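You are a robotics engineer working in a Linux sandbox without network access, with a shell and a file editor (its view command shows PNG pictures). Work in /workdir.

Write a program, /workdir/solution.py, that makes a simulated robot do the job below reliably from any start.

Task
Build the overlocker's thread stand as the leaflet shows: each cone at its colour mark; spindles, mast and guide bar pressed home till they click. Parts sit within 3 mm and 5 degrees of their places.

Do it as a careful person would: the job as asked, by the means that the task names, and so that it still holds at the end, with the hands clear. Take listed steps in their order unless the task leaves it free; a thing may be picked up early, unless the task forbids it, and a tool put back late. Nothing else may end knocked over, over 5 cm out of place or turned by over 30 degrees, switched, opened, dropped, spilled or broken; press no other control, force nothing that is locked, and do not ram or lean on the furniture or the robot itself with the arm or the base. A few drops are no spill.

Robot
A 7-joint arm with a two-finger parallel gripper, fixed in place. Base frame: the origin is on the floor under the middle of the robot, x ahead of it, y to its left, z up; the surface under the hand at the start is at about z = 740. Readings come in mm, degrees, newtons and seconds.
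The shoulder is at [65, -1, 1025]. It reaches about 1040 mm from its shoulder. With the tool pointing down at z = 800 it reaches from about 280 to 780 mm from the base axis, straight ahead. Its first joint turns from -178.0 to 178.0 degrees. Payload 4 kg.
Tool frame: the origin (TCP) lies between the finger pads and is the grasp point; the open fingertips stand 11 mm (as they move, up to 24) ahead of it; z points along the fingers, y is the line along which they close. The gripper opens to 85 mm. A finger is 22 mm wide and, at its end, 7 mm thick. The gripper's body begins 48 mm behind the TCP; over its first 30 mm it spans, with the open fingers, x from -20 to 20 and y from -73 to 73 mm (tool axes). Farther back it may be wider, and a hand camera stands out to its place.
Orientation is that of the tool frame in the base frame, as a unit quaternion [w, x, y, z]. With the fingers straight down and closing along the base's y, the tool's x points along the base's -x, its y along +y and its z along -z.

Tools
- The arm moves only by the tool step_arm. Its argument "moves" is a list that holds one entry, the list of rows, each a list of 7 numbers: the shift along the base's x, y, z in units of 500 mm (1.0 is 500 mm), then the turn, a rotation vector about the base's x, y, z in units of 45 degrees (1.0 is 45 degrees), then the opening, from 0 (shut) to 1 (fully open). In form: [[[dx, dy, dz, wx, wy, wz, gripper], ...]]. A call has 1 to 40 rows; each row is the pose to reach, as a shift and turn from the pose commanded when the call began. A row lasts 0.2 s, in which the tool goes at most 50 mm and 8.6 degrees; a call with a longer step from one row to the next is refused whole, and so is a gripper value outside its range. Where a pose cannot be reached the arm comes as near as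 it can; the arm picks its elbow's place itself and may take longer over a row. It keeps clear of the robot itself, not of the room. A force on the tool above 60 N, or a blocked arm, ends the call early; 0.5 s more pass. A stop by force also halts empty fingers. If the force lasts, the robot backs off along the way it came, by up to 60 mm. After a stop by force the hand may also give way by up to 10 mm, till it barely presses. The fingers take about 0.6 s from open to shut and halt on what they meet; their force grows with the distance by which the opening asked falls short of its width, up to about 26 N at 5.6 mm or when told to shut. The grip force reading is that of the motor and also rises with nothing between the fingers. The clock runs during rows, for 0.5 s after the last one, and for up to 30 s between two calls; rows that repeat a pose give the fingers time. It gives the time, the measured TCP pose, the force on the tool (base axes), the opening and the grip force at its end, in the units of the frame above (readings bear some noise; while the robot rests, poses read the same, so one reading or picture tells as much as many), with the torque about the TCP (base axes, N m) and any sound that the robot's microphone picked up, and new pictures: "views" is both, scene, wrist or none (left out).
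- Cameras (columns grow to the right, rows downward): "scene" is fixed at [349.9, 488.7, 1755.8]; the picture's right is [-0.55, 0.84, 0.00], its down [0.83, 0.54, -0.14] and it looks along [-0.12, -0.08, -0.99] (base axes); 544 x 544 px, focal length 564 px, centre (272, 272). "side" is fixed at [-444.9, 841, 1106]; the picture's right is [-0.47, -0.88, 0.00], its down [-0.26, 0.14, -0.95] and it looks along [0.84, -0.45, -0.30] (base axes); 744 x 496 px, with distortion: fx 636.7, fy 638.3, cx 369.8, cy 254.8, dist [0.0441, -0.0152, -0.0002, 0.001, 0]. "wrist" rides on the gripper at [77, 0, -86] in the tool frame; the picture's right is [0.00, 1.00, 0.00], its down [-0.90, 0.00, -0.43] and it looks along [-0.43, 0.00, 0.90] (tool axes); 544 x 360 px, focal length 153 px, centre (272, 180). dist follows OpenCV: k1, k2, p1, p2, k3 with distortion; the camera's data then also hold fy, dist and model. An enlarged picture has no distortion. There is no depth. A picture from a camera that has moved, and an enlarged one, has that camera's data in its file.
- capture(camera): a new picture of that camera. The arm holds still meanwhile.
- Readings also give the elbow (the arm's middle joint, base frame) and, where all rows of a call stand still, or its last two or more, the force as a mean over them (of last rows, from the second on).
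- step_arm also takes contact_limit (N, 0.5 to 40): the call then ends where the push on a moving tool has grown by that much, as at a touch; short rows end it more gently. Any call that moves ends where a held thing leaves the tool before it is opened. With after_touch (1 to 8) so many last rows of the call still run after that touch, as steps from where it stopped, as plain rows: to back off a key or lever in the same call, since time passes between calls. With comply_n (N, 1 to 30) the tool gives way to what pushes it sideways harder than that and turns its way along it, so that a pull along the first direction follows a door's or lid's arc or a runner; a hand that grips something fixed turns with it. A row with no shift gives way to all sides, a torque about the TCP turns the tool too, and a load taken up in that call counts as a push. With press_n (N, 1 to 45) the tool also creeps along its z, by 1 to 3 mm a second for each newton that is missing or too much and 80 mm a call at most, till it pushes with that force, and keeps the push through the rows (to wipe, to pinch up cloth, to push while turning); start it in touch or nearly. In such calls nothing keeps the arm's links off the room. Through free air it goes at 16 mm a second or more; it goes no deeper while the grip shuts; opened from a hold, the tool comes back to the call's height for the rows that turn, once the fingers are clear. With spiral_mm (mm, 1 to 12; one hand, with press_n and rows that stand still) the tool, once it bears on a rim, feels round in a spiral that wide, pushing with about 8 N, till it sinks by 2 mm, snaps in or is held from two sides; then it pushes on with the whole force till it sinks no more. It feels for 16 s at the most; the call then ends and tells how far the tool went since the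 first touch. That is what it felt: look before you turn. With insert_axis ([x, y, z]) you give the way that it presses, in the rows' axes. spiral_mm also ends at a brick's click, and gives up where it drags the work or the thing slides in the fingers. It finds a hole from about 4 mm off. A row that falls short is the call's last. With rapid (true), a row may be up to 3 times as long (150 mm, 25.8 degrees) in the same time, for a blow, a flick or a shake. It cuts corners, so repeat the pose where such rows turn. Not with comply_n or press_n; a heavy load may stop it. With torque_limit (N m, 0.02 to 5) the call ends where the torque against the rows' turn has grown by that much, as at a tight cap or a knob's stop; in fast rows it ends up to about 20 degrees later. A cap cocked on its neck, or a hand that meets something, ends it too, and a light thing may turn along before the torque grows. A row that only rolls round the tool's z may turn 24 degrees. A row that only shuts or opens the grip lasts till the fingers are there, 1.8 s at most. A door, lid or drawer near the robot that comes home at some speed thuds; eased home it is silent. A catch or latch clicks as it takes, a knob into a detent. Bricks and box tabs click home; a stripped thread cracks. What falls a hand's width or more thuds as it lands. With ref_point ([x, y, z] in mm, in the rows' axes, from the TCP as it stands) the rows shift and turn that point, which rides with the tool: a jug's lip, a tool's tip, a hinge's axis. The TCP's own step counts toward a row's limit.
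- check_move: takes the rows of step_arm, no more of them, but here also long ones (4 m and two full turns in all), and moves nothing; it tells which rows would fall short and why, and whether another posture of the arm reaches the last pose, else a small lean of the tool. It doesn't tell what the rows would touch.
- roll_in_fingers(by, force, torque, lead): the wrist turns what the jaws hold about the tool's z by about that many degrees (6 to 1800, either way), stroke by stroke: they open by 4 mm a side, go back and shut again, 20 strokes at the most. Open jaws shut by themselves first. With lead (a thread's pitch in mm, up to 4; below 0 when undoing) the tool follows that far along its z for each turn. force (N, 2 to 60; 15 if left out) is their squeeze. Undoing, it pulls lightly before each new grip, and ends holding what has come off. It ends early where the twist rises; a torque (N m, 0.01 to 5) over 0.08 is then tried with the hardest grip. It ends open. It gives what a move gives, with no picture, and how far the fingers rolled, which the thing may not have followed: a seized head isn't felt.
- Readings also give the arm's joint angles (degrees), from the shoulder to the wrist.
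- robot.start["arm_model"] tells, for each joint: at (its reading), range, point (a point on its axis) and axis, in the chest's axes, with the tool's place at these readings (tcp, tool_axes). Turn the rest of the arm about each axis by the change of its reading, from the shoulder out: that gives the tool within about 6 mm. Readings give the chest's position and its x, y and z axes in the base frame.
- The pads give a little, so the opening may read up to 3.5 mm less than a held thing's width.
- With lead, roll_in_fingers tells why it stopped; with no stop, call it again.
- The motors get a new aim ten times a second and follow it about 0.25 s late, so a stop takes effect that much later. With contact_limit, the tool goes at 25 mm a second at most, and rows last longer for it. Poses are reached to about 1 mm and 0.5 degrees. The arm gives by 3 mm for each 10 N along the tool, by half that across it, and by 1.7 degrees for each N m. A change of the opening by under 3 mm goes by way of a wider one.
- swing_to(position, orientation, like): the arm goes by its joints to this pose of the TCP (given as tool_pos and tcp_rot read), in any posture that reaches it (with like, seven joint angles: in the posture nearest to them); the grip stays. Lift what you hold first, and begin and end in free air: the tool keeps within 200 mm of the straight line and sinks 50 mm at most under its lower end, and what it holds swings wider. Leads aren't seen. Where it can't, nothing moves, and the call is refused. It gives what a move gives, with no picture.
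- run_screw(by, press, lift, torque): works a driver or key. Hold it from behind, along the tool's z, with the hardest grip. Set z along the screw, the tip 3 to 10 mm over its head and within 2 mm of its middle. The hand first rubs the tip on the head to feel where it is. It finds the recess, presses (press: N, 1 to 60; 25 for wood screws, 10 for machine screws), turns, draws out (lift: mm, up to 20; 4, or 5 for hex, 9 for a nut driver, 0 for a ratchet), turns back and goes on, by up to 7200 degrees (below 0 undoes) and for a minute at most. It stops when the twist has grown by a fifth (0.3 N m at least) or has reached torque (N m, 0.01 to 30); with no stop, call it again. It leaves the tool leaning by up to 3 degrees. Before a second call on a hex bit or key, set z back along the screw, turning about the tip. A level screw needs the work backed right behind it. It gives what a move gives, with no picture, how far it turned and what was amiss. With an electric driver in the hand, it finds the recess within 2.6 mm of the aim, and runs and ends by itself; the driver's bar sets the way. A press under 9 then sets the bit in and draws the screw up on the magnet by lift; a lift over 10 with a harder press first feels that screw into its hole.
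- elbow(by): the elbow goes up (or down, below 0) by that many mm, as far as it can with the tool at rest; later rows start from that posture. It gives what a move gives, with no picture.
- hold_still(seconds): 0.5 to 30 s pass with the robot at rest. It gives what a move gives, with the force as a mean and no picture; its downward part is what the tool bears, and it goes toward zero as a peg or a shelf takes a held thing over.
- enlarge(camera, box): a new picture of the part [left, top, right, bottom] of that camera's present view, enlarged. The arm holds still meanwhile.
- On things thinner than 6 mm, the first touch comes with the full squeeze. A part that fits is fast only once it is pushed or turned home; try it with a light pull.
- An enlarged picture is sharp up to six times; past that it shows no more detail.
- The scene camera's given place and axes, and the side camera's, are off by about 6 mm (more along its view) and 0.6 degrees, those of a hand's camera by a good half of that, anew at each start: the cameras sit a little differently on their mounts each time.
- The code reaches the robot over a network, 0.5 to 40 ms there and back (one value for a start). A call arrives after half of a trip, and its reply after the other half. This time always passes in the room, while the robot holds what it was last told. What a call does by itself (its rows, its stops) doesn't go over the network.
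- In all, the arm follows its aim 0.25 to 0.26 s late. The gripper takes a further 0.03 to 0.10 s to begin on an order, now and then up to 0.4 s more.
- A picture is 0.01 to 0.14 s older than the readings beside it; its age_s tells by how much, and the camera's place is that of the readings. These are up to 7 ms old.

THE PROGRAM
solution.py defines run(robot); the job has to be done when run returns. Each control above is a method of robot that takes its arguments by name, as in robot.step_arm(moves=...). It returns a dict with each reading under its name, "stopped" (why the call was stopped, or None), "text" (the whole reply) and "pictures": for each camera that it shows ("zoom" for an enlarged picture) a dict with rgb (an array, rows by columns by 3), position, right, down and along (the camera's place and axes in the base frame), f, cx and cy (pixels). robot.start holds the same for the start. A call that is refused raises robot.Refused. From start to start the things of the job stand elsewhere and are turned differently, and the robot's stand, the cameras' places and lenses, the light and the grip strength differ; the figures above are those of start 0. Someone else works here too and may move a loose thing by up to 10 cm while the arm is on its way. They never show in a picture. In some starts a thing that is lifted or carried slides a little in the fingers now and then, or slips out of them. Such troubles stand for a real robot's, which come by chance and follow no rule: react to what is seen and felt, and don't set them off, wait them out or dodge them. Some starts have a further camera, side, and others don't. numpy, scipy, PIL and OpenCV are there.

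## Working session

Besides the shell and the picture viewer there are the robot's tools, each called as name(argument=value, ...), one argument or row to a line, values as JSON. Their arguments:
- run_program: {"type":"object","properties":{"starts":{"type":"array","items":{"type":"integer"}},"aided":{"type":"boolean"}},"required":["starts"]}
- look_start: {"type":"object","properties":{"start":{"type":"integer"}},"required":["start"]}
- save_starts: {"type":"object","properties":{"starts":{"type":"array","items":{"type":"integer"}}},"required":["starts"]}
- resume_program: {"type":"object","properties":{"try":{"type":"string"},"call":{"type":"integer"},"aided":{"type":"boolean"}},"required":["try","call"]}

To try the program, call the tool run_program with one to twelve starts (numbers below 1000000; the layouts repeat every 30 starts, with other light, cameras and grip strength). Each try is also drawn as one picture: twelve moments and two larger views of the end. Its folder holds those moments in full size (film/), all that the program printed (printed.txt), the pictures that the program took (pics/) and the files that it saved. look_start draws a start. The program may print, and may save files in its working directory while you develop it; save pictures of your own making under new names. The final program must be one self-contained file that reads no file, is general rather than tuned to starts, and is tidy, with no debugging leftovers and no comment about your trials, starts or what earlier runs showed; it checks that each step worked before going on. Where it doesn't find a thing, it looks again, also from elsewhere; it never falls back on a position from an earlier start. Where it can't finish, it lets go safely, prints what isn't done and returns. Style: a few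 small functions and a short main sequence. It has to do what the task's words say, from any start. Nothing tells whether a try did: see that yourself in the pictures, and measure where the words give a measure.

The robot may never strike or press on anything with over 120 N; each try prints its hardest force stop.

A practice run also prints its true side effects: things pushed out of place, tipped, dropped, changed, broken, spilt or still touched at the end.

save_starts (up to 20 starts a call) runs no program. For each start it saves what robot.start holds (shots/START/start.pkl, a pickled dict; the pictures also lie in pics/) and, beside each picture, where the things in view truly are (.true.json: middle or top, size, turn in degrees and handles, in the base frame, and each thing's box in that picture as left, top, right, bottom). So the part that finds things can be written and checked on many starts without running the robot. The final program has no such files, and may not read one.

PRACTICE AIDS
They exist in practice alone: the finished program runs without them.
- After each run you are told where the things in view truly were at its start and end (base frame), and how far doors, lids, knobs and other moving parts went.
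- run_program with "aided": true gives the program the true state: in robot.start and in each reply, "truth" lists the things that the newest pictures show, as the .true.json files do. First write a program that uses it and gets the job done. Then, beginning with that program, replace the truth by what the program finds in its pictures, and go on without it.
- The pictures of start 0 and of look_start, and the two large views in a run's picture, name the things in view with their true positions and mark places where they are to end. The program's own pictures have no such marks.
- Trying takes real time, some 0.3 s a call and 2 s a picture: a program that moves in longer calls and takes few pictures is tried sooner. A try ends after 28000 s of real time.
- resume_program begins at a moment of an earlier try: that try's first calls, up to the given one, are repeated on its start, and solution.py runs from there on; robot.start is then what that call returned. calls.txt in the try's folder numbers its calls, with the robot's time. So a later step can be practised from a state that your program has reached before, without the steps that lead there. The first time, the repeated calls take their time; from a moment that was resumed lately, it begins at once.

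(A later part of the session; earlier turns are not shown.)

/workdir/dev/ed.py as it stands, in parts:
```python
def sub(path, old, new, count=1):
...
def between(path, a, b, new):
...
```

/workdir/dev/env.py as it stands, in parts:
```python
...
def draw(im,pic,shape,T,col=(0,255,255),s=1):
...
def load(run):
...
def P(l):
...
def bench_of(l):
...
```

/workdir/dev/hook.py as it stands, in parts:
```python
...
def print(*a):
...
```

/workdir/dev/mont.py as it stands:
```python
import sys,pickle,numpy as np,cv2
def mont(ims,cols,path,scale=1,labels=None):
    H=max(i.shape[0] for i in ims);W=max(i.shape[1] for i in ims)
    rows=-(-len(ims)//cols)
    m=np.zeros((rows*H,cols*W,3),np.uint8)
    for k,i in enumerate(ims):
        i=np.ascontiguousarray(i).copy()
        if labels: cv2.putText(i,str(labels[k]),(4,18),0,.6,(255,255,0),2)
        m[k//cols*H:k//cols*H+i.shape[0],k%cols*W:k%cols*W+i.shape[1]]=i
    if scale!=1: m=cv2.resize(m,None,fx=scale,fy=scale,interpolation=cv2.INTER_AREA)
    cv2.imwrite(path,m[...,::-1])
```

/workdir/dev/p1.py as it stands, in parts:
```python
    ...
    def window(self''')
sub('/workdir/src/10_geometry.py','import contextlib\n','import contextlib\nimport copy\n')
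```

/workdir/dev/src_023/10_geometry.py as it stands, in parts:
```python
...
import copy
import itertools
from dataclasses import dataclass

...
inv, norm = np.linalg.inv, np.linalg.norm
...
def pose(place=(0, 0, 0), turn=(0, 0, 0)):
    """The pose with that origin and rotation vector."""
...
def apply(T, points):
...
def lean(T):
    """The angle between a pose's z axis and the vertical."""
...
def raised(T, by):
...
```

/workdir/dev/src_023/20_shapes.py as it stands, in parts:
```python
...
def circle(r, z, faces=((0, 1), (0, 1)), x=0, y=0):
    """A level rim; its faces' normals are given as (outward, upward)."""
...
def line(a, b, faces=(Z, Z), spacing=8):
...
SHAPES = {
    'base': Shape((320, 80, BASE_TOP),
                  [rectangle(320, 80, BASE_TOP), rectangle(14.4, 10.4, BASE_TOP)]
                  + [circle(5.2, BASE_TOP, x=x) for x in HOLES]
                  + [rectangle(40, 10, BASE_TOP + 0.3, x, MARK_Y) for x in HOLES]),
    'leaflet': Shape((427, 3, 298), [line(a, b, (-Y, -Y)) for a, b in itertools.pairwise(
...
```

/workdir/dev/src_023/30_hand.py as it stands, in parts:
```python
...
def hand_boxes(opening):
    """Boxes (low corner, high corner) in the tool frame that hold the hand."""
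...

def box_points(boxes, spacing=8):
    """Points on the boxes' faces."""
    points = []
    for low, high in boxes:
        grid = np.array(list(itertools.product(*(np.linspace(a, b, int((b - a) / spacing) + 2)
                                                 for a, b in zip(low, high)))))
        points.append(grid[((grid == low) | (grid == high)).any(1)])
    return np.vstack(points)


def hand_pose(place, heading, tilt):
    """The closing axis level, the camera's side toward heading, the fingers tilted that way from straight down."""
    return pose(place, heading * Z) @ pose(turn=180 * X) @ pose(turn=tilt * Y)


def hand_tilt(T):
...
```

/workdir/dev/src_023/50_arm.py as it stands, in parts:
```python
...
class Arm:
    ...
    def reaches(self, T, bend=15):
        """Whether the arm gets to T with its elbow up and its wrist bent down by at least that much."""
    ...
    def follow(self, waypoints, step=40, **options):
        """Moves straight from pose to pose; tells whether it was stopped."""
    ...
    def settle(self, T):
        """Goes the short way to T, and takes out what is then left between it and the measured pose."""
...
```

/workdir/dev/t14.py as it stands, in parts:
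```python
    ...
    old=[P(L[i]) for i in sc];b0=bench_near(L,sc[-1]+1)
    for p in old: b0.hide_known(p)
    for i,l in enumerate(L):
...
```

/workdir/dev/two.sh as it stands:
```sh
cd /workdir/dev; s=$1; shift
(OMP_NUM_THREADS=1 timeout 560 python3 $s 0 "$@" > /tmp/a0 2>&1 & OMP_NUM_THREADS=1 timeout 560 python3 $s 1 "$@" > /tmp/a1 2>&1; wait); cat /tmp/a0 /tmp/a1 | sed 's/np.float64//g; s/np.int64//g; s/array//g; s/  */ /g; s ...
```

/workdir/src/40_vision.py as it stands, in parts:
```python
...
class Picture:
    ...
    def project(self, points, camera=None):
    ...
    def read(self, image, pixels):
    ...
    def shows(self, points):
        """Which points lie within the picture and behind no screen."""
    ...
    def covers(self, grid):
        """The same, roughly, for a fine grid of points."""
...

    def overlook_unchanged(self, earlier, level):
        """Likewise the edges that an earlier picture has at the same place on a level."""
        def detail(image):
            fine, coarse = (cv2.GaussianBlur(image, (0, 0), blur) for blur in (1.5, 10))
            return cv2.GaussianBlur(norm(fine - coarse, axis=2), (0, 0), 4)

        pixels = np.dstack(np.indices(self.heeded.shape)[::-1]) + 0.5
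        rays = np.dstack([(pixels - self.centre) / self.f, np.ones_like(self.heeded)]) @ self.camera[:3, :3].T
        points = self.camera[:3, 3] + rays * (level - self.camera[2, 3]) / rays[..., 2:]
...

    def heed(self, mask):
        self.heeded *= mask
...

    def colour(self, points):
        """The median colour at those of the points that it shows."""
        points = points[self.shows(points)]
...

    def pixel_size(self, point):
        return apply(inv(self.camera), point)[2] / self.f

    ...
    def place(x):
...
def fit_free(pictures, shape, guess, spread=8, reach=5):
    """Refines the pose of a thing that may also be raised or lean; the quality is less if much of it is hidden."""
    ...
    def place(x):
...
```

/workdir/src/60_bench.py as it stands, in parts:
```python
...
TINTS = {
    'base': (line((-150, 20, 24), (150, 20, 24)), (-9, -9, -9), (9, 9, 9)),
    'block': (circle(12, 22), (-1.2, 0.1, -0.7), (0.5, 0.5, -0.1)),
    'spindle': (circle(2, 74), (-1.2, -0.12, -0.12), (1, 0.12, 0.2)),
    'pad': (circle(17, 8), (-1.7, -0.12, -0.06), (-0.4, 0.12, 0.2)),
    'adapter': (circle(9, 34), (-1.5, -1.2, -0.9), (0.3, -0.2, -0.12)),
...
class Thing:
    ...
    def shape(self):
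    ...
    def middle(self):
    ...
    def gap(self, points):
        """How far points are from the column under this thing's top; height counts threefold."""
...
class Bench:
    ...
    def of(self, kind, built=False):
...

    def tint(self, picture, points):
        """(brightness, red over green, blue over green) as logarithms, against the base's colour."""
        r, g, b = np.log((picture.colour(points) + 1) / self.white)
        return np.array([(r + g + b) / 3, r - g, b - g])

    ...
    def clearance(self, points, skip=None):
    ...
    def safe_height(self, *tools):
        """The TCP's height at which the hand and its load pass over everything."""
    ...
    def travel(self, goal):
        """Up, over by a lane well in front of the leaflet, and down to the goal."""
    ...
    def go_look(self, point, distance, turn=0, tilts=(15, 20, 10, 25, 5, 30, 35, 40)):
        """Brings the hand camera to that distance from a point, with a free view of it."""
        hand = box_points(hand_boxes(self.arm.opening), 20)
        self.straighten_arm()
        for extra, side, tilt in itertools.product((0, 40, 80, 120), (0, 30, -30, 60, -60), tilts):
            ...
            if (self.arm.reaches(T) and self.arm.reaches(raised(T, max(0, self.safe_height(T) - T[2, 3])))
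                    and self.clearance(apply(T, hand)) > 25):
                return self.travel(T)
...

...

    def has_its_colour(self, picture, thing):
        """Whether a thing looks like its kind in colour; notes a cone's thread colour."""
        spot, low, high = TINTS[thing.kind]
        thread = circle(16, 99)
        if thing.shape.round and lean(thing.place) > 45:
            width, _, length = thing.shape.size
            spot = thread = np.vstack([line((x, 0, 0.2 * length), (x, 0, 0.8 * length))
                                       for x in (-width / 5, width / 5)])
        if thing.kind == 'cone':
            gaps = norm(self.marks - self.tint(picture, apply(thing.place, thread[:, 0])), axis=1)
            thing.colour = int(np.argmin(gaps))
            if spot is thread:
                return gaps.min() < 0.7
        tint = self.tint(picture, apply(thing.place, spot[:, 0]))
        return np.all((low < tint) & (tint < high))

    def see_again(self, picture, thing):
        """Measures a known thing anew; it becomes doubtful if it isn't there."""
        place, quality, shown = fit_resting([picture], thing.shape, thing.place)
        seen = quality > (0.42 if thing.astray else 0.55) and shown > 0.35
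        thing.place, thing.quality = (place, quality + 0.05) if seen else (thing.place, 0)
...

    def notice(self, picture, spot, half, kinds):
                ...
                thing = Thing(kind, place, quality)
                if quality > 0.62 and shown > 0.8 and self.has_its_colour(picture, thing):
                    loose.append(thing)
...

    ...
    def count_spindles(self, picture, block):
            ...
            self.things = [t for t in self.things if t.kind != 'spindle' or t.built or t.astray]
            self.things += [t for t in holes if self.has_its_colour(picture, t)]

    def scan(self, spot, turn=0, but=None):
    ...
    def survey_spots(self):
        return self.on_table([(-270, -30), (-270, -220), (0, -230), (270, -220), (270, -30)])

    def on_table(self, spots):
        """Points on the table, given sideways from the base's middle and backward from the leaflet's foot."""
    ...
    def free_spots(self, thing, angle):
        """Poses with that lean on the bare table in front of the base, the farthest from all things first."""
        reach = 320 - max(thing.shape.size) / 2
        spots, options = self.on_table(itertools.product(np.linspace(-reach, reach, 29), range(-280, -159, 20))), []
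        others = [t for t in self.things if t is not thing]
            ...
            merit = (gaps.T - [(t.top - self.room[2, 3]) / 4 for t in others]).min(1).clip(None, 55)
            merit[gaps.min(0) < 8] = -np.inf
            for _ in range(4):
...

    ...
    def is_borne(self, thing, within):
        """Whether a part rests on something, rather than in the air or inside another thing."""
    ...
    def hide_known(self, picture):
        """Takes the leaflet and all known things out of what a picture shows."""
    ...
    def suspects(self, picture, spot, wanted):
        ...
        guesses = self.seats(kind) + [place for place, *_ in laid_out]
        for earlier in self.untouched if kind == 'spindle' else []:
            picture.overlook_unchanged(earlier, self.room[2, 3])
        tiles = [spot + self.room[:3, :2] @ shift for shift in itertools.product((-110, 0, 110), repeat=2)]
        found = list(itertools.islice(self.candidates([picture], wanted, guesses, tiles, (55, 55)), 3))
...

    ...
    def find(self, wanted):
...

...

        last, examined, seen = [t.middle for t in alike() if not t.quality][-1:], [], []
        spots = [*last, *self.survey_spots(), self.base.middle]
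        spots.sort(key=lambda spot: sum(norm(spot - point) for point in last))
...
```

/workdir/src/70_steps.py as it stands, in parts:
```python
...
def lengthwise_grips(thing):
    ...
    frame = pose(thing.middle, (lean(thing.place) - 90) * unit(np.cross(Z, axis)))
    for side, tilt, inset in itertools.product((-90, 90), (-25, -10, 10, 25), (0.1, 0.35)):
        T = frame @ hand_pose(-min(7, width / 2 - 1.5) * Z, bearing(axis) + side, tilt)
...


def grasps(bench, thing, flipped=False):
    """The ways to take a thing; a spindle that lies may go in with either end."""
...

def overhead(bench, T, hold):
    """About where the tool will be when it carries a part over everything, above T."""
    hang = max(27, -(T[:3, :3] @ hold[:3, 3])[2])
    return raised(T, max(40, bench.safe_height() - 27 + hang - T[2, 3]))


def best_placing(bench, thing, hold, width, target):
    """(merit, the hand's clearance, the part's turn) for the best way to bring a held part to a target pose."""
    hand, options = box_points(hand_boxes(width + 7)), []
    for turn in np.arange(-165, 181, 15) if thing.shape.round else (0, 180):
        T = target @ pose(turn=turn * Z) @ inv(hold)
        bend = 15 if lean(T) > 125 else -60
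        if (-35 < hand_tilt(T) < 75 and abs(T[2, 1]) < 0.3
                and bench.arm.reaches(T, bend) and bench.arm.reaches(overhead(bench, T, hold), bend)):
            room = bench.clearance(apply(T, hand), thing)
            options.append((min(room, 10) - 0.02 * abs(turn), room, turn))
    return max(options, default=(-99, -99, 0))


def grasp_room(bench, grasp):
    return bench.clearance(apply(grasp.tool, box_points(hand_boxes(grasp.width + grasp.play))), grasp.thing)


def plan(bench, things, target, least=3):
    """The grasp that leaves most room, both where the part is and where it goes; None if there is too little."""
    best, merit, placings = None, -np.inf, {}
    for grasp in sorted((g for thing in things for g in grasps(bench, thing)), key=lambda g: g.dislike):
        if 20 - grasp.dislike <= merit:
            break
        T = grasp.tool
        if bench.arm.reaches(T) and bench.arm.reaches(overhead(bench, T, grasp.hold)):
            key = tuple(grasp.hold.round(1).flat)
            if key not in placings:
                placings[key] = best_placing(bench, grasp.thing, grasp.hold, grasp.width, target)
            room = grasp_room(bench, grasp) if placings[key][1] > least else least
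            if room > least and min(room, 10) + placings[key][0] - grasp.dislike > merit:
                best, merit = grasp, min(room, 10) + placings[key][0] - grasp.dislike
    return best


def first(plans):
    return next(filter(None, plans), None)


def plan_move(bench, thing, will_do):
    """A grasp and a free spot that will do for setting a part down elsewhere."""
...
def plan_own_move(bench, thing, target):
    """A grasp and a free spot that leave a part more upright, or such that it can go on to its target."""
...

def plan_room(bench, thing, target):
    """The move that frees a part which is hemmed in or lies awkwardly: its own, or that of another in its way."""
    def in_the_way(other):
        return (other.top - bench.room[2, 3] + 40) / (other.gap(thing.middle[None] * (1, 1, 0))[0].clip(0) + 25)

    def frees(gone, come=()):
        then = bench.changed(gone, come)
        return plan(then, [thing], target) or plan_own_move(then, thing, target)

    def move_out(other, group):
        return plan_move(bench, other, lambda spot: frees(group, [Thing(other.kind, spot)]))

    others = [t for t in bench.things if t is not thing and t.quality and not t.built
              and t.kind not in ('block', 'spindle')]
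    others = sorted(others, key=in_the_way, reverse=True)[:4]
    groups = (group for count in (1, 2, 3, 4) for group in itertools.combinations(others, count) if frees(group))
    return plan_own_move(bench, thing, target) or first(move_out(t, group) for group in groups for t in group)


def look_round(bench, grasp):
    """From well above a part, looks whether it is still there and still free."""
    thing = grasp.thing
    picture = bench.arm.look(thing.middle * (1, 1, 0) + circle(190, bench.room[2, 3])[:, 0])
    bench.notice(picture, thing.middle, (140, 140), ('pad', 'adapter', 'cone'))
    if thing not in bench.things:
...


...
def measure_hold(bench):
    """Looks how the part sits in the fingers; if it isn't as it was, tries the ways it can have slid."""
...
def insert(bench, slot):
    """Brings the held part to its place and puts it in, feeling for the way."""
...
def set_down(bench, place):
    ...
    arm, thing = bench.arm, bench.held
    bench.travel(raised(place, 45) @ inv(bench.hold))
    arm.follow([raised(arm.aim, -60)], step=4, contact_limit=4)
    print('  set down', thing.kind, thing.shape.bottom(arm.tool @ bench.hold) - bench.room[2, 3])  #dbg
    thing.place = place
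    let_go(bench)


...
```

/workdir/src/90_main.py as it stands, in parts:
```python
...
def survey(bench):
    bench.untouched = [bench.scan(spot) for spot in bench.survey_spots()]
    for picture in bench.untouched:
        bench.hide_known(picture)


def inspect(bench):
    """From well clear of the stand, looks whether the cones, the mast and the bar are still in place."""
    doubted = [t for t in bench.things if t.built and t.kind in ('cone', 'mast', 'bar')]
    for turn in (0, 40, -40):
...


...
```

View /workdir/pics/show.png

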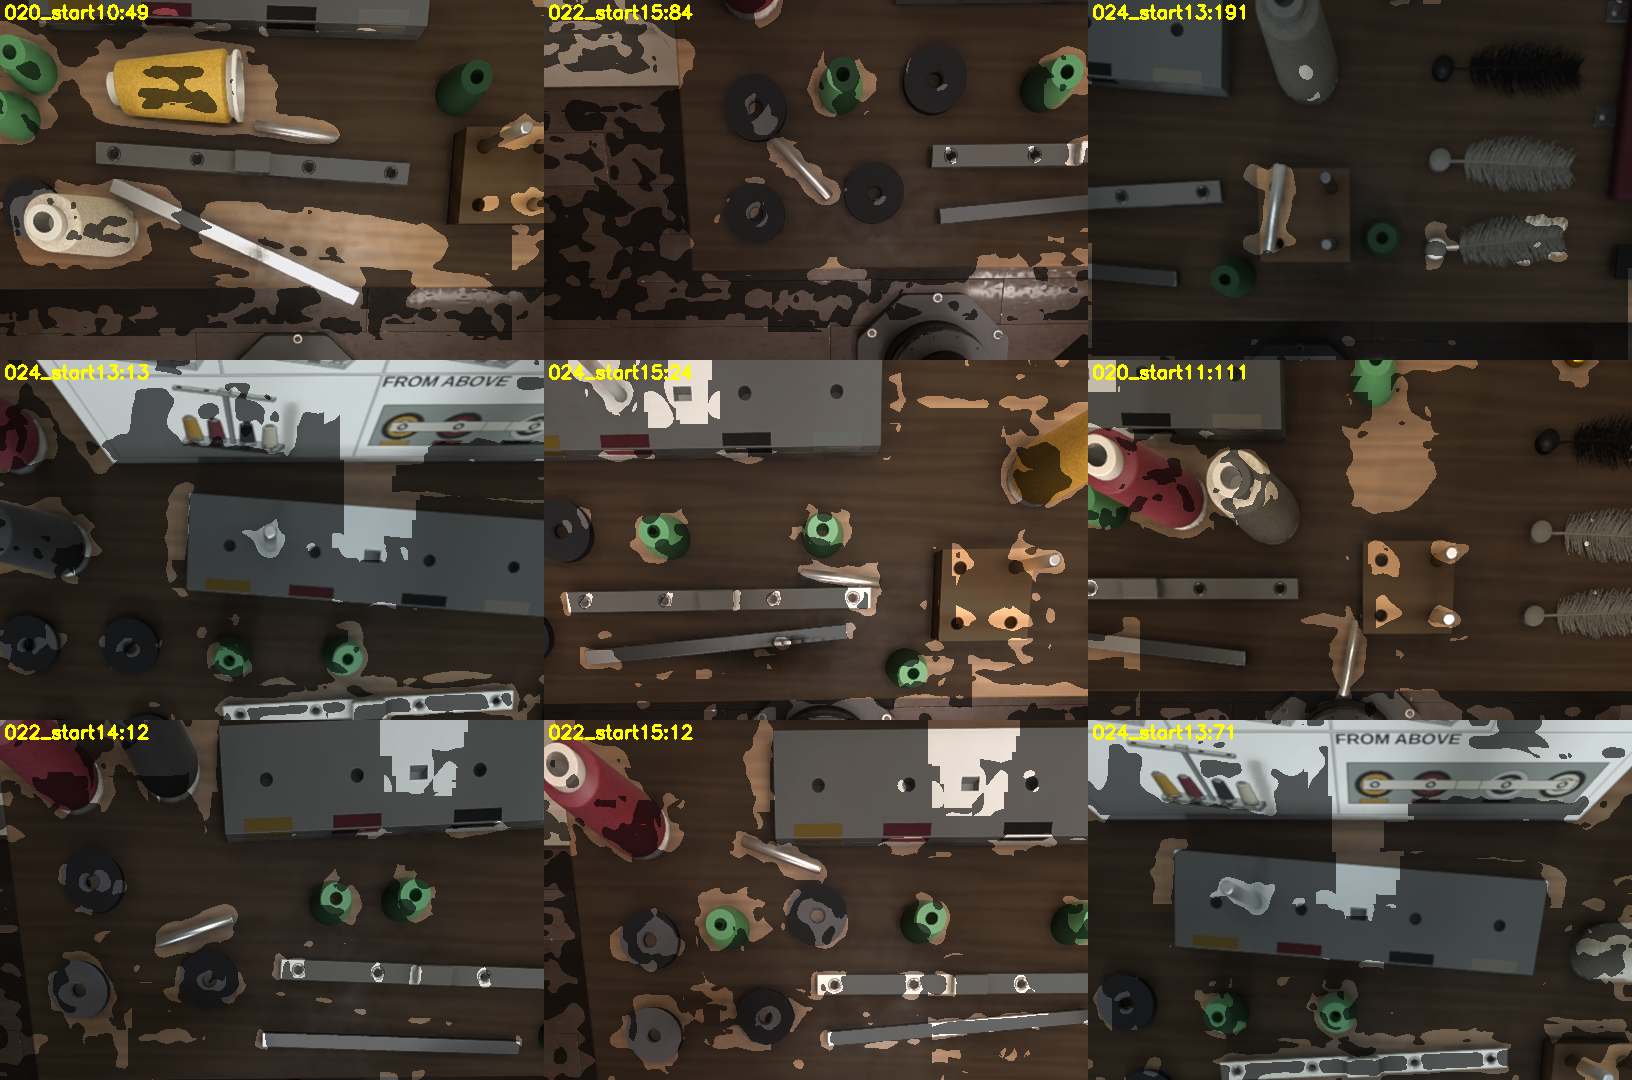

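```bash
cd /workdir; python3 - <<'E'
import sys; sys.path.insert(0,'dev')
from ed import *
V='src/40_vision.py';B='src/60_bench.py';S='src/70_steps.py';M='src/90_main.py'
between(V,'    def overlook_unchanged','    def heed','''    def overlook_unchanged(self, earlier, levels):
        """Likewise the edges that any earlier picture has at the same place on one of these levels."""
        def detail(image):
            fine, coarse = (cv2.GaussianBlur(image, (0, 0), blur) for blur in (1.5, 10))
            return cv2.GaussianBlur(norm(fine - coarse, axis=2), (0, 0), 4)

        pixels = np.dstack(np.indices(self.heeded.shape)[::-1]) + 0.5
        rays = np.dstack([(pixels - self.centre) / self.f, np.ones_like(self.heeded)]) @ self.camera[:3, :3].T
        now, changed = np.log(self.rgb + 15), True
        for old, level in itertools.product(earlier, levels):
            points = self.camera[:3, 3] + rays * (level - self.camera[2, 3]) / rays[..., 2:]
            before = np.log(old.read(old.rgb, old.project(points)) + 15)
            changed &= (detail(now - before) > 0.02 + 0.6 * detail(now)) | ~old.covers(points)
        self.heed(ndimage.maximum_filter(ndimage.minimum_filter(changed, 5), 13))

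''')
sub(B,'''        for earlier in self.untouched if kind == 'spindle' else []:
            picture.overlook_unchanged(earlier, self.room[2, 3])
''','''        if kind == 'spindle':
            picture.overlook_unchanged(self.untouched, (self.room[2, 3], self.base.top))
''')
sub(M,'''    for picture in bench.untouched:
        bench.hide_known(picture)
''','')
sub(B,"return self.on_table([(-270, -30), (-270, -220), (0, -230), (270, -220), (270, -30)])","return self.on_table([(0, -50), (-270, -30), (-270, -220), (0, -230), (270, -220), (270, -30)])")
sub(B,"spots = [*last, *self.survey_spots(), self.base.middle]","spots = [*last, *self.survey_spots()]")
E
sed -i 's/^    for p in old: b0.hide_known(p)/    old.append(P(L[0]));old[-1].camera=old[-1].given@L[sc[0]]["C"]/' dev/t14.py; sh dev/two.sh t14.py
```

```text
2010 49 [ 58. -117. 5.] 90 [1, 0.62] [[ 10, -101, 36.], 5, 0.69, [ 58, -116, 6.], 90, 0.62, [ -76, -179, 37.], 1, 0.5]
2011 12 [ 45. -108. 5.] 90 [1, 0.54] [[ 145, -273, 35.], 2, 0.62, [ 46, -107, 4.], 90, 0.54, [ 43, -278, 36.], 8, 0.45]
2011 118 [ 216. -233. 5.] 90 [0, 0.63] [[ 211, -244, 6.], 90, 0.63, [ 203, -273, 37.], 3, 0.52, [ 127, -379, 5.], 89, 0.45]
2215 30 [-156. -48. 5.] 90 [0, 0.54] [[-157, -47, 6.], 94, 0.54, [-385, 58, 5.], 89, 0.43]
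2215 79 [-223. -198. 5.] 90 [0, 0.69] [[-226, -198, 5.], 91, 0.69, [-209, -268, 6.], 90, 0.55, [ -72, -276, 37.], 7, 0.51]
2413 212 [ 208. -136. 29.] 90 [] [[ 256, -113, 35.], 2, 0.5, [ 260, -159, 37.], 2, 0.44, [ 209, -123, 5.], 90, 0.44]
ranks [[2, 0, 0, 0, 0], [13, 2, 0, 0, 1]] false 12 t 93
2010 58 [ 58. -117. 5.] 90 [1, 0.51] [[ 9, -102, 37.], 5, 0.77, [ 57, -116, 6.], 90, 0.51, [ -77, -178, 38.], 0, 0.5]
2011 116 [ 216. -233. 5.] 90 [0, 0.63] [[ 211, -245, 6.], 90, 0.63, [ 249, -272, 5.], 90, 0.52, [ 369, -311, 6.], 90, 0.44]
2011 120 [ 216. -233. 5.] 90 [1, 0.6] [[ 256, -272, 37.], 0, 0.65, [ 211, -245, 6.], 90, 0.6, [ 368, -313, 4.], 95, 0.49]
2215 41 [-156. -48. 5.] 90 [1, 0.46] [[-183, -37, 38.], 2, 0.49, [-159, -45, 5.], 88, 0.46]
2215 74 [-223. -198. 5.] 90 [0, 0.68] [[-226, -197, 6.], 90, 0.68, [ -73, -274, 37.], 6, 0.54, [-133, -278, 36.], 4, 0.47]
2215 84 [-241. -173. 5.] 90 [] [[-212, -268, 6.], 90, 0.62, [ -73, -275, 38.], 6, 0.5, [-352, -68, 5.], 90, 0.49]
2215 102 [-241. -173. 5.] 90 [] [[-382, -100, 4.], 91, 0.48, [-207, -270, 5.], 90, 0.45, [-132, -284, 36.], 1, 0.45]
2413 149 [ 208. -136. 29.] 90 [] []
2413 191 [ 208. -136. 29.] 90 [] []
2413 208 [ 208. -136. 29.] 90 [] [[ 257, -113, 36.], 2, 0.52, [ 208, -123, 5.], 90, 0.42]
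2316 33 [-122. -138. 5.] 90 [0, 0.57] [[-122, -134, 4.], 92, 0.57, [ -95, -142, 5.], 91, 0.52]
ranks [[2, 0, 0, 0, 0], [9, 3, 0, 0, 5]] false 18 t 100
```

```bash
cd /workdir; cat > dev/t16.py <<'E'
from env import *
ims=[];labs=[]
for a in sys.argv[1:]:
    run,i=a.split(':');i=int(i);L=load(run)['log'];sc=[k for k,l in enumerate(L) if l['tag']=='scan'][:5]
    l=L[i];p=P(l);b=bench_of(l);B=b.base.place
    b.things=[t for t in b.things if t.kind!='spindle' or t.built or lean(t.place)<10]
    p.overlook_unchanged([P(L[k]) for k in sc],(b.room[2,3],b.base.top));b.hide_known(p)
    t=[t for t in l['truth'] if t['name']=='spindle' and t['tilt']>45][-1];sh=SHAPES['spindle'];c=np.array(t['centre'],float)
    best=max((fit_free([p],sh,pose(c,y*Z)@pose(turn=90*X)@pose(-37*Z)) for y in range(0,180,6)),key=lambda f:f[1])
    th=Thing('spindle',best[0],best[1],astray=True)
    print(a,apply(inv(B),th.middle),lean(th.place),best[1],'col',b.has_its_colour(p,th),b.tint(p,apply(th.place,line((0,0,15),(0,0,60))[:,0])),'borne',b.is_borne(th,6),[(x.kind,round(x.quality,2),apply(inv(B),x.middle).round()) for x in b.things if norm(x.middle-c)<70])
    im=(l['rgb']*(0.4+0.6*p.heeded[...,None])).astype(np.uint8);draw(im,p,sh,best[0]);u,v=p.project(c).astype(int);u=np.clip(u,90,450);v=np.clip(v,60,300)
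    ims.append(cv2.resize(im[v-60:v+60,u-90:u+90],(544,360)));labs.append(a)
mont(ims,3,'/workdir/pics/show.png',labels=labs)
E
cd dev; python3 t16.py 022_start15:84 022_start15:102 024_start13:191 024_start13:149 024_start13:208 022_start15:41 | sed 's/np.float64//g; s/array//g'
```

```text
022_start15:84 [-242.67 -174.01    5.38] 90.15790943356768 0.6455696202531646 col False [-1.14  0.12 -0.11] borne True [('pad', (1.04), ([-280., -123.,    4.])), ('pad', (1.03), ([-283., -213.,    4.])), ('spindle', 0, ([-226., -197.,   37.]))]
022_start15:102 [-242.18 -174.51    4.97] 91.39924680288838 0.620253164556962 col False [-1.08  0.1  -0.1 ] borne True [('pad', (0.98), ([-283., -213.,    4.])), ('pad', (0.87), ([-279., -123.,    4.])), ('spindle', 0, ([-226., -197.,   37.]))]
024_start13:191 [ 212.42 -136.51   31.82] 88.8710493343077 0.5538461538461539 col False [-0.76  0.1  -0.09] borne True [('spindle', 1, ([ 259., -161.,   41.])), ('spindle', 1, ([ 255., -113.,   41.])), ('block', (0.74), ([ 233., -139.,   11.]))]
024_start13:149 [ 209.56 -136.53   33.08] 89.39197783094221 0.5573770491803278 col True [-0.23  0.04 -0.02] borne True [('spindle', 1, ([ 208., -117.,   41.])), ('spindle', (0.78), ([ 260., -161.,   41.])), ('spindle', (0.78), ([ 256., -113.,   41.])), ('block', (0.78), ([ 234., -139.,   11.]))]
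024_start13:208 [ 209.03 -135.8    30.37] 90.20196512833981 0.7272727272727273 col True [0.11 0.03 0.01] borne False [('spindle', 0, ([ 259., -161.,   41.])), ('spindle', 0, ([ 255., -113.,   41.])), ('block', 0, ([ 233., -139.,   11.]))]
022_start15:41 [-155.68  -46.63    5.58] 88.17548400171317 0.5494505494505495 col True [-0.48  0.01 -0.02] borne True [('pad', (0.93), ([-125., -100.,    4.]))]
```

View /workdir/pics/show.png

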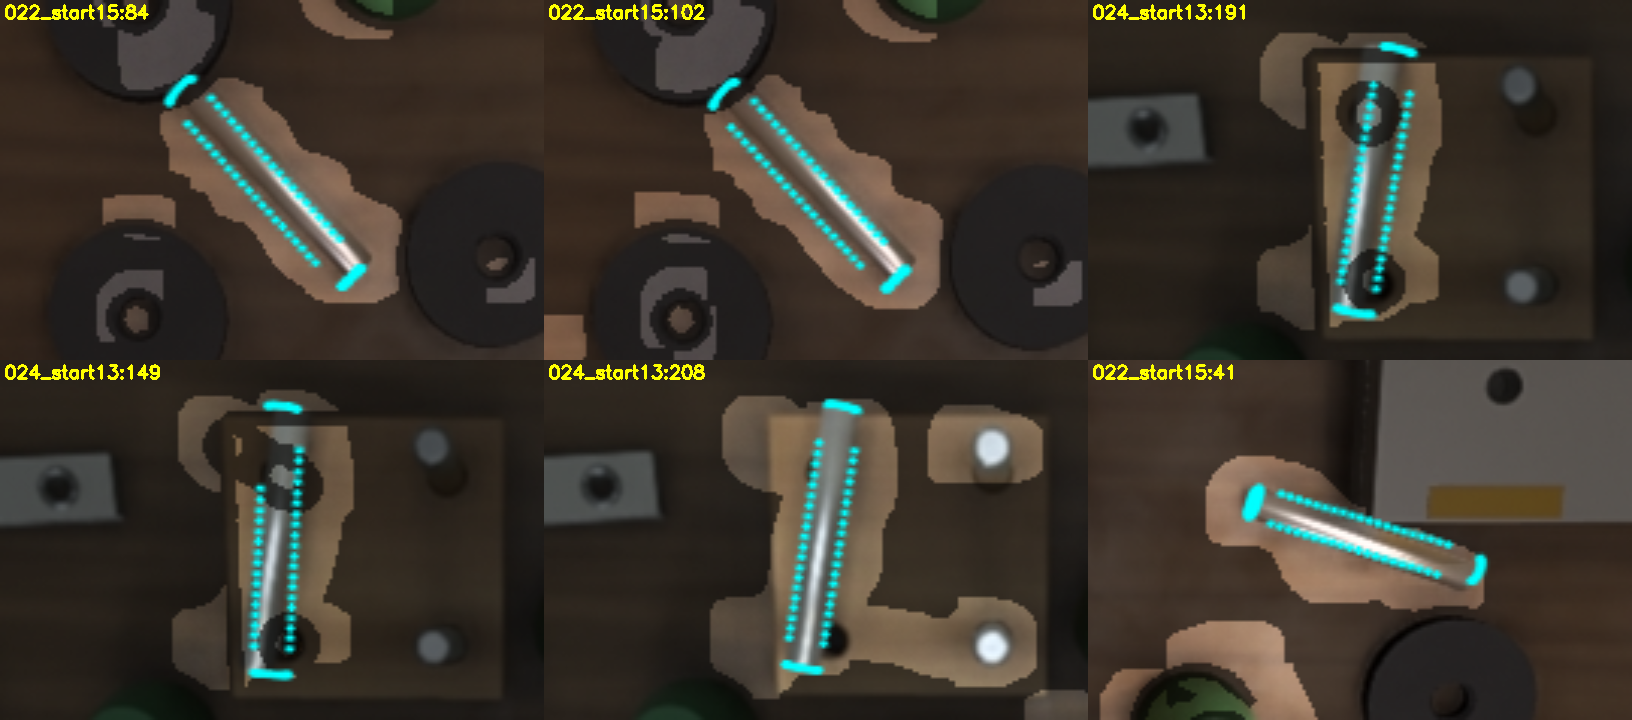

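```bash
cd /workdir; python3 - <<'E'
import sys; sys.path.insert(0,'dev')
from ed import *
V='src/40_vision.py';B='src/60_bench.py';S='src/70_steps.py';M='src/90_main.py'
between(V,'    def colour(','    def pixel_size','''    def colour(self, points, rank=50):
        """The colour at those of the points that it shows, as a percentile."""
        points = points[self.shows(points)]
        if not len(points):
            return np.full(3, np.nan)
        return np.percentile(self.read(self.rgb, self.project(points)[None])[0], rank, axis=0)

''')
sub(B,'''    def tint(self, picture, points):''','''    def tint(self, picture, points, rank=50):''')
sub(B,'picture.colour(points) + 1','picture.colour(points, rank) + 1')
between(B,'    def has_its_colour','    def see_again','''    def has_its_colour(self, picture, thing):
        """Whether a thing looks like its kind in colour; notes a cone's thread colour."""
        spot, low, high = TINTS[thing.kind]
        thread, lying = circle(16, 99), thing.shape.round and lean(thing.place) > 45
        if lying:
            width, _, length = thing.shape.size
            spot = thread = np.vstack([line((x, 0, 0.2 * length), (x, 0, 0.8 * length))
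                                       for x in np.linspace(-0.3, 0.3, 4) * width])
        if thing.kind == 'cone':
            gaps = norm(self.marks - self.tint(picture, apply(thing.place, thread[:, 0])), axis=1)
            thing.colour = int(np.argmin(gaps))
            if lying:
                return gaps.min() < 0.7
        rank = 85 if lying and thing.kind == 'spindle' else 50    # its flanks mirror the table
        tint = self.tint(picture, apply(thing.place, spot[:, 0]), rank)
        thing.tintv = tint  #dbg
        return np.all((low < tint) & (tint < high))

''')
E
sed -i 's/^        nf+=.*/&\n        for f in F: TT.append((int(any(norm(f.middle-t)<25 for t in al)),round(lean(f.place)\/90),*f.tintv.round(2),round(f.quality,2)))/; s/^n=0;/TT=[];n=0;/' dev/t14.py; echo "say(' '.join(str(t) for t in sorted(TT)).replace('np.float64','').replace(') (',' | ').replace(', ',' '),file=open(f'/tmp/tt{part}','w'))" >> dev/t14.py; sh dev/two.sh t14.py; cat /tmp/tt0 /tmp/tt1 | tr -d '()'
```

```text
2010 49 [ 58. -117. 5.] 90 [1, 0.62] [[ 10, -101, 36.], 5, 0.69, [ 58, -116, 6.], 90, 0.62, [ -76, -179, 37.], 1, 0.5]
2011 12 [ 45. -108. 5.] 90 [1, 0.54] [[ 145, -273, 35.], 2, 0.62, [ 46, -107, 4.], 90, 0.54, [ 43, -278, 36.], 8, 0.45]
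2011 111 [ 216. -233. 5.] 90 [1, 0.57] [[ 221, -232, 31.], 88, 0.62, [ 221, -233, 5.], 88, 0.57]
2011 118 [ 216. -233. 5.] 90 [0, 0.63] [[ 211, -244, 6.], 90, 0.63, [ 203, -273, 37.], 3, 0.52, [ 76, -115, 5.], 89, 0.47]
2215 12 [-156. -48. 5.] 90 [0, 0.53] [[-156, -50, 5.], 89, 0.53, [-113, -211, 16.], 87, 0.46]
2215 30 [-156. -48. 5.] 90 [0, 0.54] [[-157, -47, 6.], 94, 0.54, [-385, 58, 5.], 89, 0.43]
2215 79 [-223. -198. 5.] 90 [0, 0.69] [[-226, -198, 5.], 91, 0.69, [-226, -227, 4.], 90, 0.55, [ -72, -276, 37.], 7, 0.51]
2413 212 [ 208. -136. 29.] 90 [] [[ 202, -135, 4.], 91, 0.59, [ 256, -113, 35.], 2, 0.5, [ 260, -159, 37.], 2, 0.44]
ranks [[2, 0, 0, 0, 0], [12, 3, 0, 0, 1]] false 14 t 123
2010 58 [ 58. -117. 5.] 90 [1, 0.51] [[ 9, -102, 37.], 5, 0.77, [ 57, -116, 6.], 90, 0.51, [ -91, -220, 16.], 88, 0.5]
2011 116 [ 216. -233. 5.] 90 [0, 0.63] [[ 211, -245, 6.], 90, 0.63, [ 249, -272, 5.], 90, 0.52, [ 369, -311, 6.], 90, 0.44]
2011 120 [ 216. -233. 5.] 90 [1, 0.6] [[ 256, -272, 37.], 0, 0.65, [ 211, -245, 6.], 90, 0.6, [ 368, -313, 4.], 95, 0.49]
2215 41 [-156. -48. 5.] 90 [1, 0.46] [[-183, -37, 38.], 2, 0.49, [-159, -45, 5.], 88, 0.46]
2215 74 [-223. -198. 5.] 90 [0, 0.68] [[-226, -197, 6.], 90, 0.68, [-227, -226, 6.], 90, 0.55, [ -73, -274, 37.], 6, 0.54]
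2215 84 [-241. -173. 5.] 90 [0, 0.65] [[-243, -174, 6.], 89, 0.65, [-212, -268, 6.], 90, 0.62, [ -73, -275, 38.], 6, 0.5]
2215 102 [-241. -173. 5.] 90 [0, 0.61] [[-242, -175, 5.], 91, 0.61, [-382, -100, 4.], 91, 0.48, [-207, -270, 5.], 90, 0.45]
2413 208 [ 208. -136. 29.] 90 [] [[ 201, -135, 4.], 90, 0.62, [ 257, -113, 36.], 2, 0.52]
2316 33 [-122. -138. 5.] 90 [0, 0.57] [[-122, -134, 4.], 92, 0.57, [ -95, -142, 5.], 91, 0.52]
ranks [[2, 0, 0, 0, 0], [13, 3, 0, 0, 1]] false 16 t 130
0 0 np.float32-0.84 np.float320.07 np.float32-0.01 0.45 | 0 0 np.float32-0.79 np.float320.11 np.float32-0.05 0.51 | 0 0 np.float32-0.65 np.float320.07 np.float32-0.01 0.62 | 0 0 np.float32-0.45 np.float320.02 np.float32-0.03 0.5 | 0 0 np.float32-0.34 np.float320.05 np.float32-0.06 0.69 | 0 0 np.float32-0.33 np.float320.04 np.float320.0 0.52 | 0 0 np.float32-0.2 np.float320.05 np.float32-0.03 0.44 | 0 0 np.float320.19 np.float320.02 np.float320.02 0.5 | 0 1 np.float32-0.72 np.float320.09 np.float32-0.11 0.43 | 0 1 np.float32-0.29 np.float320.06 np.float32-0.02 0.47 | 0 1 np.float32-0.25 np.float320.03 np.float32-0.02 0.55 | 0 1 np.float32-0.17 np.float32-0.02 np.float320.02 0.46 | 0 1 np.float32-0.1 np.float320.03 np.float32-0.01 0.62 | 0 1 np.float32-0.09 np.float320.04 np.float32-0.0 0.59 | 1 0 np.float32-0.37 np.float320.03 np.float32-0.03 0.7 | 1 0 np.float32-0.31 np.float320.02 np.float32-0.03 0.67 | 1 1 np.float32-0.31 np.float320.01 np.float320.0 0.56 | 1 1 np.float32-0.27 np.float320.01 np.float320.0 0.61 | 1 1 np.float32-0.12 np.float32-0.01 np.float320.0 0.69 | 1 1 np.float32-0.11 np.float320.04 np.float32-0.02 0.57 | 1 1 np.float32-0.08 np.float32-0.01 np.float320.02 0.53 | 1 1 np.float32-0.07 np.float32-0.01 np.float320.01 0.76 | 1 1 np.float32-0.06 np.float32-0.0 np.float320.02 0.54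 | 1 1 np.float32-0.03 np.float320.01 np.float320.02 0.54 | 1 1 np.float320.0 np.float320.02 np.float320.01 0.63 | 1 1 np.float320.02 np.float320.03 np.float320.01 0.63 | 1 1 np.float320.05 np.float320.0 np.float320.03 0.62 | 1 1 np.float320.12 np.float320.02 np.float320.01 0.52 | 1 1 np.float320.18 np.float320.02 np.float320.02 0.57 | 1 1 np.float320.25 np.float320.01 np.float320.02 0.56 | 1 1 np.float320.28 np.float320.01 np.float320.02 0.56
0 0 np.float32-0.88 np.float320.11 np.float32-0.04 0.5 | 0 0 np.float32-0.84 np.float320.11 np.float32-0.04 0.54 | 0 0 np.float32-0.49 np.float320.01 np.float32-0.01 0.49 | 0 0 np.float32-0.25 np.float320.04 np.float32-0.05 0.77 | 0 0 np.float32-0.17 np.float320.03 np.float320.0 0.65 | 0 0 np.float320.29 np.float320.02 np.float320.03 0.52 | 0 1 np.float32-0.89 np.float320.11 np.float32-0.04 0.62 | 0 1 np.float32-0.85 np.float320.1 np.float32-0.05 0.45 | 0 1 np.float32-0.69 np.float320.09 np.float32-0.11 0.48 | 0 1 np.float32-0.63 np.float320.06 np.float32-0.01 0.44 | 0 1 np.float32-0.52 np.float320.05 np.float32-0.01 0.49 | 0 1 np.float32-0.43 np.float320.08 np.float32-0.11 0.5 | 0 1 np.float32-0.37 np.float320.05 np.float32-0.03 0.55 | 0 1 np.float32-0.3 np.float320.03 np.float320.0 0.52 | 0 1 np.float320.03 np.float320.03 np.float32-0.0 0.62 | 0 1 np.float320.24 np.float320.02 np.float320.04 0.52 | 1 0 np.float32-0.31 np.float320.03 np.float32-0.03 0.67 | 1 0 np.float32-0.07 np.float320.02 np.float32-0.0 0.97 | 1 1 np.float32-0.64 np.float320.03 np.float32-0.08 0.57 | 1 1 np.float32-0.56 np.float320.03 np.float32-0.03 0.65 | 1 1 np.float32-0.51 np.float320.03 np.float32-0.03 0.61 | 1 1 np.float32-0.28 np.float320.01 np.float320.01 0.68 | 1 1 np.float32-0.1 np.float320.04 np.float32-0.02 0.52 | 1 1 np.float32-0.08 np.float32-0.0 np.float320.02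 0.46 | 1 1 np.float32-0.08 np.float320.03 np.float320.01 0.52 | 1 1 np.float32-0.07 np.float320.03 np.float320.0 0.63 | 1 1 np.float32-0.07 np.float320.05 np.float32-0.01 0.55 | 1 1 np.float32-0.02 np.float32-0.04 np.float320.01 0.62 | 1 1 np.float320.0 np.float32-0.03 np.float320.03 0.57 | 1 1 np.float320.06 np.float320.0 np.float320.03 0.56 | 1 1 np.float320.06 np.float320.01 np.float320.02 0.6 | 1 1 np.float320.1 np.float320.0 np.float320.03 0.51 | 1 1 np.float320.21 np.float320.01 np.float320.03 0.52 | 1 1 np.float320.24 np.float32-0.02 np.float320.07 0.58
```

```bash
cd /workdir; python3 - <<'E'
import sys; sys.path.insert(0,'dev')
from ed import *
G='src/10_geometry.py';H='src/30_hand.py';V='src/40_vision.py';A='src/50_arm.py';B='src/60_bench.py';S='src/70_steps.py';M='src/90_main.py'
sub(B,"        thing.tintv = tint  #dbg\n","")
sub(G,"import itertools\n","import functools\nimport itertools\n")
sub(H,'''def hand_pose(''','''@functools.cache
def hand_points(opening):
    return box_points(hand_boxes(opening))


def hand_pose(''')
sub(B,"        hand = box_points(hand_boxes(self.arm.opening), 20)\n","")
sub(B,"self.clearance(apply(T, hand)) > 25","self.clearance(apply(T, hand_points(self.arm.opening))) > 25")
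sub(H,"def box_points(boxes, spacing=8):","def box_points(boxes):")
sub(H,"int((b - a) / spacing)","int((b - a) / 8)")
sub(S,"(-25, -10, 10, 25), (0.1, 0.35)","(-25, -10, -2, 2, 10, 25), (0.1, 0.35)")
between(S,'def overhead(','def first(','''def overhead(bench, T, hold):
    """About where the tool will be when it carries a part over everything, above T."""
    hang = max(27, -(T[:3, :3] @ hold[:3, 3])[2])
    return raised(T, max(40, bench.safe_height() - 27 + hang - T[2, 3]))


def strain(bench, T, hold):
    """How much the arm dislikes working at T: a straight or upturned wrist is a last resort."""
    ends = T, overhead(bench, T, hold)
    return next((cost for bend, cost in ((15, 0), (-60, 20 * (lean(T) > 125)))
                 if all(bench.arm.reaches(end, bend) for end in ends)), np.inf)


def best_placing(bench, thing, hold, width, target):
    """(merit, the hand's clearance, the part's turn) for the best way to bring a held part to a target pose."""
    options = []
    for turn in np.arange(-165, 181, 15) if thing.shape.round else (0, 180):
        T = target @ pose(turn=turn * Z) @ inv(hold)
        cost = strain(bench, T, hold) if -35 < hand_tilt(T) < 75 and abs(T[2, 1]) < 0.3 else np.inf
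        if cost < np.inf:
            room = bench.clearance(apply(T, hand_points(width + 7)), thing)
            options.append((min(room, 10) - 30 * (room < 0) - 0.02 * abs(turn) - cost, room, turn))
    return max(options, default=(-99, -99, 0))


def grasp_room(bench, grasp):
    return bench.clearance(apply(grasp.tool, hand_points(grasp.width + grasp.play)), grasp.thing)


def plan(bench, things, target, least=3):
    """The grasp that leaves most room, both where the part is and where it goes; None if there is too little."""
    best, merit, placings = None, -np.inf, {}
    for grasp in (g for thing in things for g in sorted(grasps(bench, thing), key=lambda g: g.dislike)):
        cost = grasp.dislike + (strain(bench, grasp.tool, grasp.hold) if 20 - grasp.dislike > merit else 0)
        room = grasp_room(bench, grasp) if 20 - cost > merit else least
        if room > least:
            key = tuple(grasp.hold.round(1).flat)
            if key not in placings:
                placings[key] = best_placing(bench, grasp.thing, grasp.hold, grasp.width, target)
            if placings[key][1] > least and min(room, 10) + placings[key][0] - cost > merit:
                best, merit = grasp, min(room, 10) + placings[key][0] - cost
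    return best


''')
between(S,'def plan_room(','def look_round(','''def plan_room(bench, thing, target):
    """The move that frees a part which is hemmed in or lies awkwardly: its own, or that of another in its way."""
    def in_the_way(other):
        return (other.top - bench.room[2, 3] + 40) / (other.gap(thing.middle[None] * (1, 1, 0))[0].clip(0) + 25)

    def frees(gone, come=()):
        then = bench.changed(gone, come)
        return plan(then, [thing], target) or plan_own_move(then, thing, target)

    def moves():
        yield plan_own_move(bench, thing, target)
        others = [t for t in bench.things if t is not thing and t.quality and not t.built
                  and t.kind not in ('block', 'spindle')]
        others, enough = sorted(others, key=in_the_way, reverse=True)[:4], []
        for group in (group for count in (1, 2, 3, 4) for group in itertools.combinations(others, count)):
            if not any(fewer < set(group) for fewer in enough) and frees(group):
                enough.append(set(group))
                for other in group:
                    yield plan_move(bench, other, lambda spot: frees(group, [Thing(other.kind, spot)]))

    return first(moves())


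''')
sub(S,'''    bench.travel(raised(place, 45) @ inv(bench.hold))
    arm.follow(''','''    bench.travel(raised(place, 45) @ inv(bench.hold))
    with contextlib.suppress(Trouble):
        measure_hold(bench)
    arm.settle(raised(place, 45) @ inv(bench.hold))
    arm.follow(''')
sub(B,'''Poses with that lean on the bare table in front of the base, the farthest from all things first.''','''Poses with that lean on the bare table round the base, the farthest from all things first.''')
sub(B,"range(-280, -159, 20)","range(-280, -59, 20)")
sub(B,"merit[gaps.min(0) < 8] = -np.inf","merit[(gaps.min(0) < 8) | (gaps[others.index(self.base)] < 30)] = -np.inf")
sub(B,"seen = quality > (0.42 if thing.astray else 0.55) and shown > 0.35","seen = quality > (0.4 if thing.astray or thing.kind == 'block' else 0.55) and shown > 0.35")
sub(B,"if quality > 0.62 and shown > 0.8 and self.has_its_colour(picture, thing):","if quality > (0.5 if kind == 'block' else 0.62) and shown > 0.8 and self.has_its_colour(picture, thing):")
sub(B,'''            self.things += [t for t in holes if self.has_its_colour(picture, t)]
''','''            filled = [t for t in holes if self.has_its_colour(picture, t)]
            if len(filled) + sum(t.kind == 'spindle' for t in self.things) > 4:    # one may lie across a hole
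                filled = [t for t in filled if fit_free([picture], t.shape, t.place, 2, 2)[1] > 0.52]
            self.things += filled
''')
sub(M,'''looks whether the cones, the mast and the bar are still in place."""
    doubted = [t for t in bench.things if t.built and t.kind in ('cone', 'mast', 'bar')]''','''looks whether the cones, and the bar on its mast, are still in place."""
    doubted = bench.of('cone', built=True) + bench.of('bar', built=True)''')
E
cd dev; python3 v11.py 2>&1 | sed 's/np.float64//g; s/np\.//g' | cut -c1-200 | sed -n 3,32p; python3 - <<'E'
from env import *
import glob
out=[]
for f in sorted(glob.glob('/workdir/runs/0[12]*/log.pkl'))[-30:]:
    r=f.split('/')[-2];L=load(r)['log']
    q=[t[4] for l in L[:14] for t in l['things'] if t[0]=='block' and len(t)>4]
    if q: out.append(f"{r[9:]}:{q[0]:.2f}")
print(' '.join(out))
E
```

```text
[ 140. -100.    5.] -1 True False 1.2
[ 140. -100.    5.] 179 True True 2.0
[202.  -1.   5.] -91 False False 3.1
[202. -41.   5.] 89 False True 4.2
[-225. -196.    5.] -91 True True 5.1
[-225. -196.    5.] 89 True True 6.0
[-202.  -16.    5.] -91 True False 7.4
[-202.  -16.    5.] 89 True True 8.9
[-285. -175.    5.] -1 False True 10.1
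[-285. -175.    5.] 179 False True 11.2
[ 160. -160.    5.] -91 True True 12.0
[ 160. -160.    5.] 89 True True 13.0
[-184. -156.    5.] -1 True True 13.9
[-184. -156.    5.] 179 True True 14.9
[-122.  -77.    5.] 179 False True 16.3
[-122.  -77.    5.] -1 False True 17.7
Tue Dec 22 04:05:09 2026    /tmp/prof

         898059 function calls (892719 primitive calls) in 2.405 seconds

   Ordered by: cumulative time
   List reduced from 153 to 14 due to restriction <14>

   ncalls  tottime  percall  cumtime  percall filename:lineno(function)
        1    0.000    0.000    2.405    2.405 {built-in method builtins.exec}
        1    0.000    0.000    2.405    2.405 <string>:1(<module>)
        3    0.005    0.002    2.405    0.802 /workdir/src/70_steps.py:126(plan)
      417    0.037    0.000    1.470    0.004 /workdir/src/60_bench.py:110(clearance)
      395    0.002    0.000    1.442    0.004 /workdir/src/70_steps.py:122(grasp_room)
     5422    0.361    0.000    1.192    0.000 /workdir/src/60_bench.py:63(gap)
2:0.80 2:0.83 0:0.85 3:0.83 3:0.83 4:0.76 5:0.81 6:0.82 7:0.79 8:0.83 9:0.76 4:0.76 7:0.83 10:0.84 11:0.79 12:0.78 13:0.77 14:0.85 15:0.79 16:0.79 17:0.79 12:0.78 13:0.77 15:0.78 18:0.78 30:0.84 49:0.83
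```

```bash
cd /workdir; cat dev/e2.py; cat dev/e4.py
```

```text
LIMIT=1000
def prepare(b,left):
    arm=b.arm;rng=np.random.default_rng(int(abs(b.base.place[0,3])*10)+SEED);armed=[0];call=arm.call
    def dropping(control,**k):
        if control=='step_arm' and armed[0] and b.held and len(k['moves'][0])>7 and 'contact_limit' not in k and foot_height(b)>15:
            rows=k['moves'][0];r=int(rng.integers(1,len(rows)-1));armed[0]-=1
            if armed[0]==0:
                k['moves']=[rows[:r]+[[*row[:6],min(1,(arm.width+10)/85)] for row in rows[r:r+2]]]
                call(control,**k);rep=dict(call(control,moves=[[[0,0,0,0,0,0,min(1,(arm.width+10)/85)]]*2+[[0]*7]*6],views='wrist'));rep['stopped']='emulated';print('DROP',b.held.kind,r,len(rows),apply(inv(b.base.place),rep['tool_pos']))
                return rep
        return call(control,**k)
    arm.call=dropping
    for group in GROUPS:
        for i in group:
            armed[0]=int(rng.choice([1,1,1,2])) if i>=0 else 0
            try: persist(lambda:build_in(b,*STEPS[abs(i)%18]),5,lambda:recover(b))
            except Trouble as t:
                print('GAVE UP',t);recover(b);break
    return []
SEED=1;GROUPS=[(0,1,2,3),(4,8,12),(7,11,15)]
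LIMIT=600
def prepare(b,left):
    global seat
    arm=b.arm
    def tell(kind): print('   truth',[(apply(inv(b.base.place),q['centre']).round(),q['tilt']) for q in arm.robot.last.get('truth') or [] if kind in q['name']])
    def go(i,n=5):
        try: persist(lambda:build_in(b,*STEPS[i]),n,lambda:recover(b))
        except Trouble as e: print('GAVE UP',e);recover(b)
        tell(STEPS[i][0])
    s0=seat
    def dropping(bench,goal):
        global seat
        seat=s0;arm.grip(arm.width+10);print('DROP');arm.grip(0)
    seat=dropping;go(0)
    try:
        t=b.of('spindle')[0]
        g=max((g for g in grasps(b,t) if round(hand_tilt(g.tool))==45 and arm.reaches(g.tool) and abs(arm.twist(g.tool))<70),key=lambda g:min(6,grasp_room(b,g))-g.dislike/10)
        global aim_at
        a0=aim_at;aim_at=lambda *a:None
        pick(b,g);aim_at=a0
        opts=[]
        for s in b.free_spots(t,90):
            for turn in range(0,360,15):
                T=raised(s,6)@pose(turn=turn*Z)@inv(b.hold)
                if abs(T[2,1])<.1 and -50<hand_tilt(T)<0 and arm.reaches(T) and arm.reaches(raised(T,180)): opts.append((b.clearance(apply(T,box_points(hand_boxes(17)))),len(opts),s,turn))
        c,_,s,turn=max(opts)
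        print('LAY',c,apply(inv(b.base.place),s[:3,3]),bearing((inv(b.base.place)@s)[:3,2]))
        set_down(b,s@pose(turn=turn*Z));t.astray=True;t.quality=0
        t=[o for o in b.find(Thing('spindle',b.seat('spindle',124))) if o.astray][0]
        if t.place[:3,2]@s[:3,2]>0: t.place=t.place@t.shape.end_for_end()
        print('BELIEF',bearing((inv(b.base.place)@t.place)[:3,2]))
        r0=b.find;b.find=lambda w:[o for o in r0(w) if o.astray] or r0(w)
        go(3);del b.find
    except Trouble as e:
        print('GAVE UP',e);recover(b)
    seat=dropping;go(16)
    return []
```

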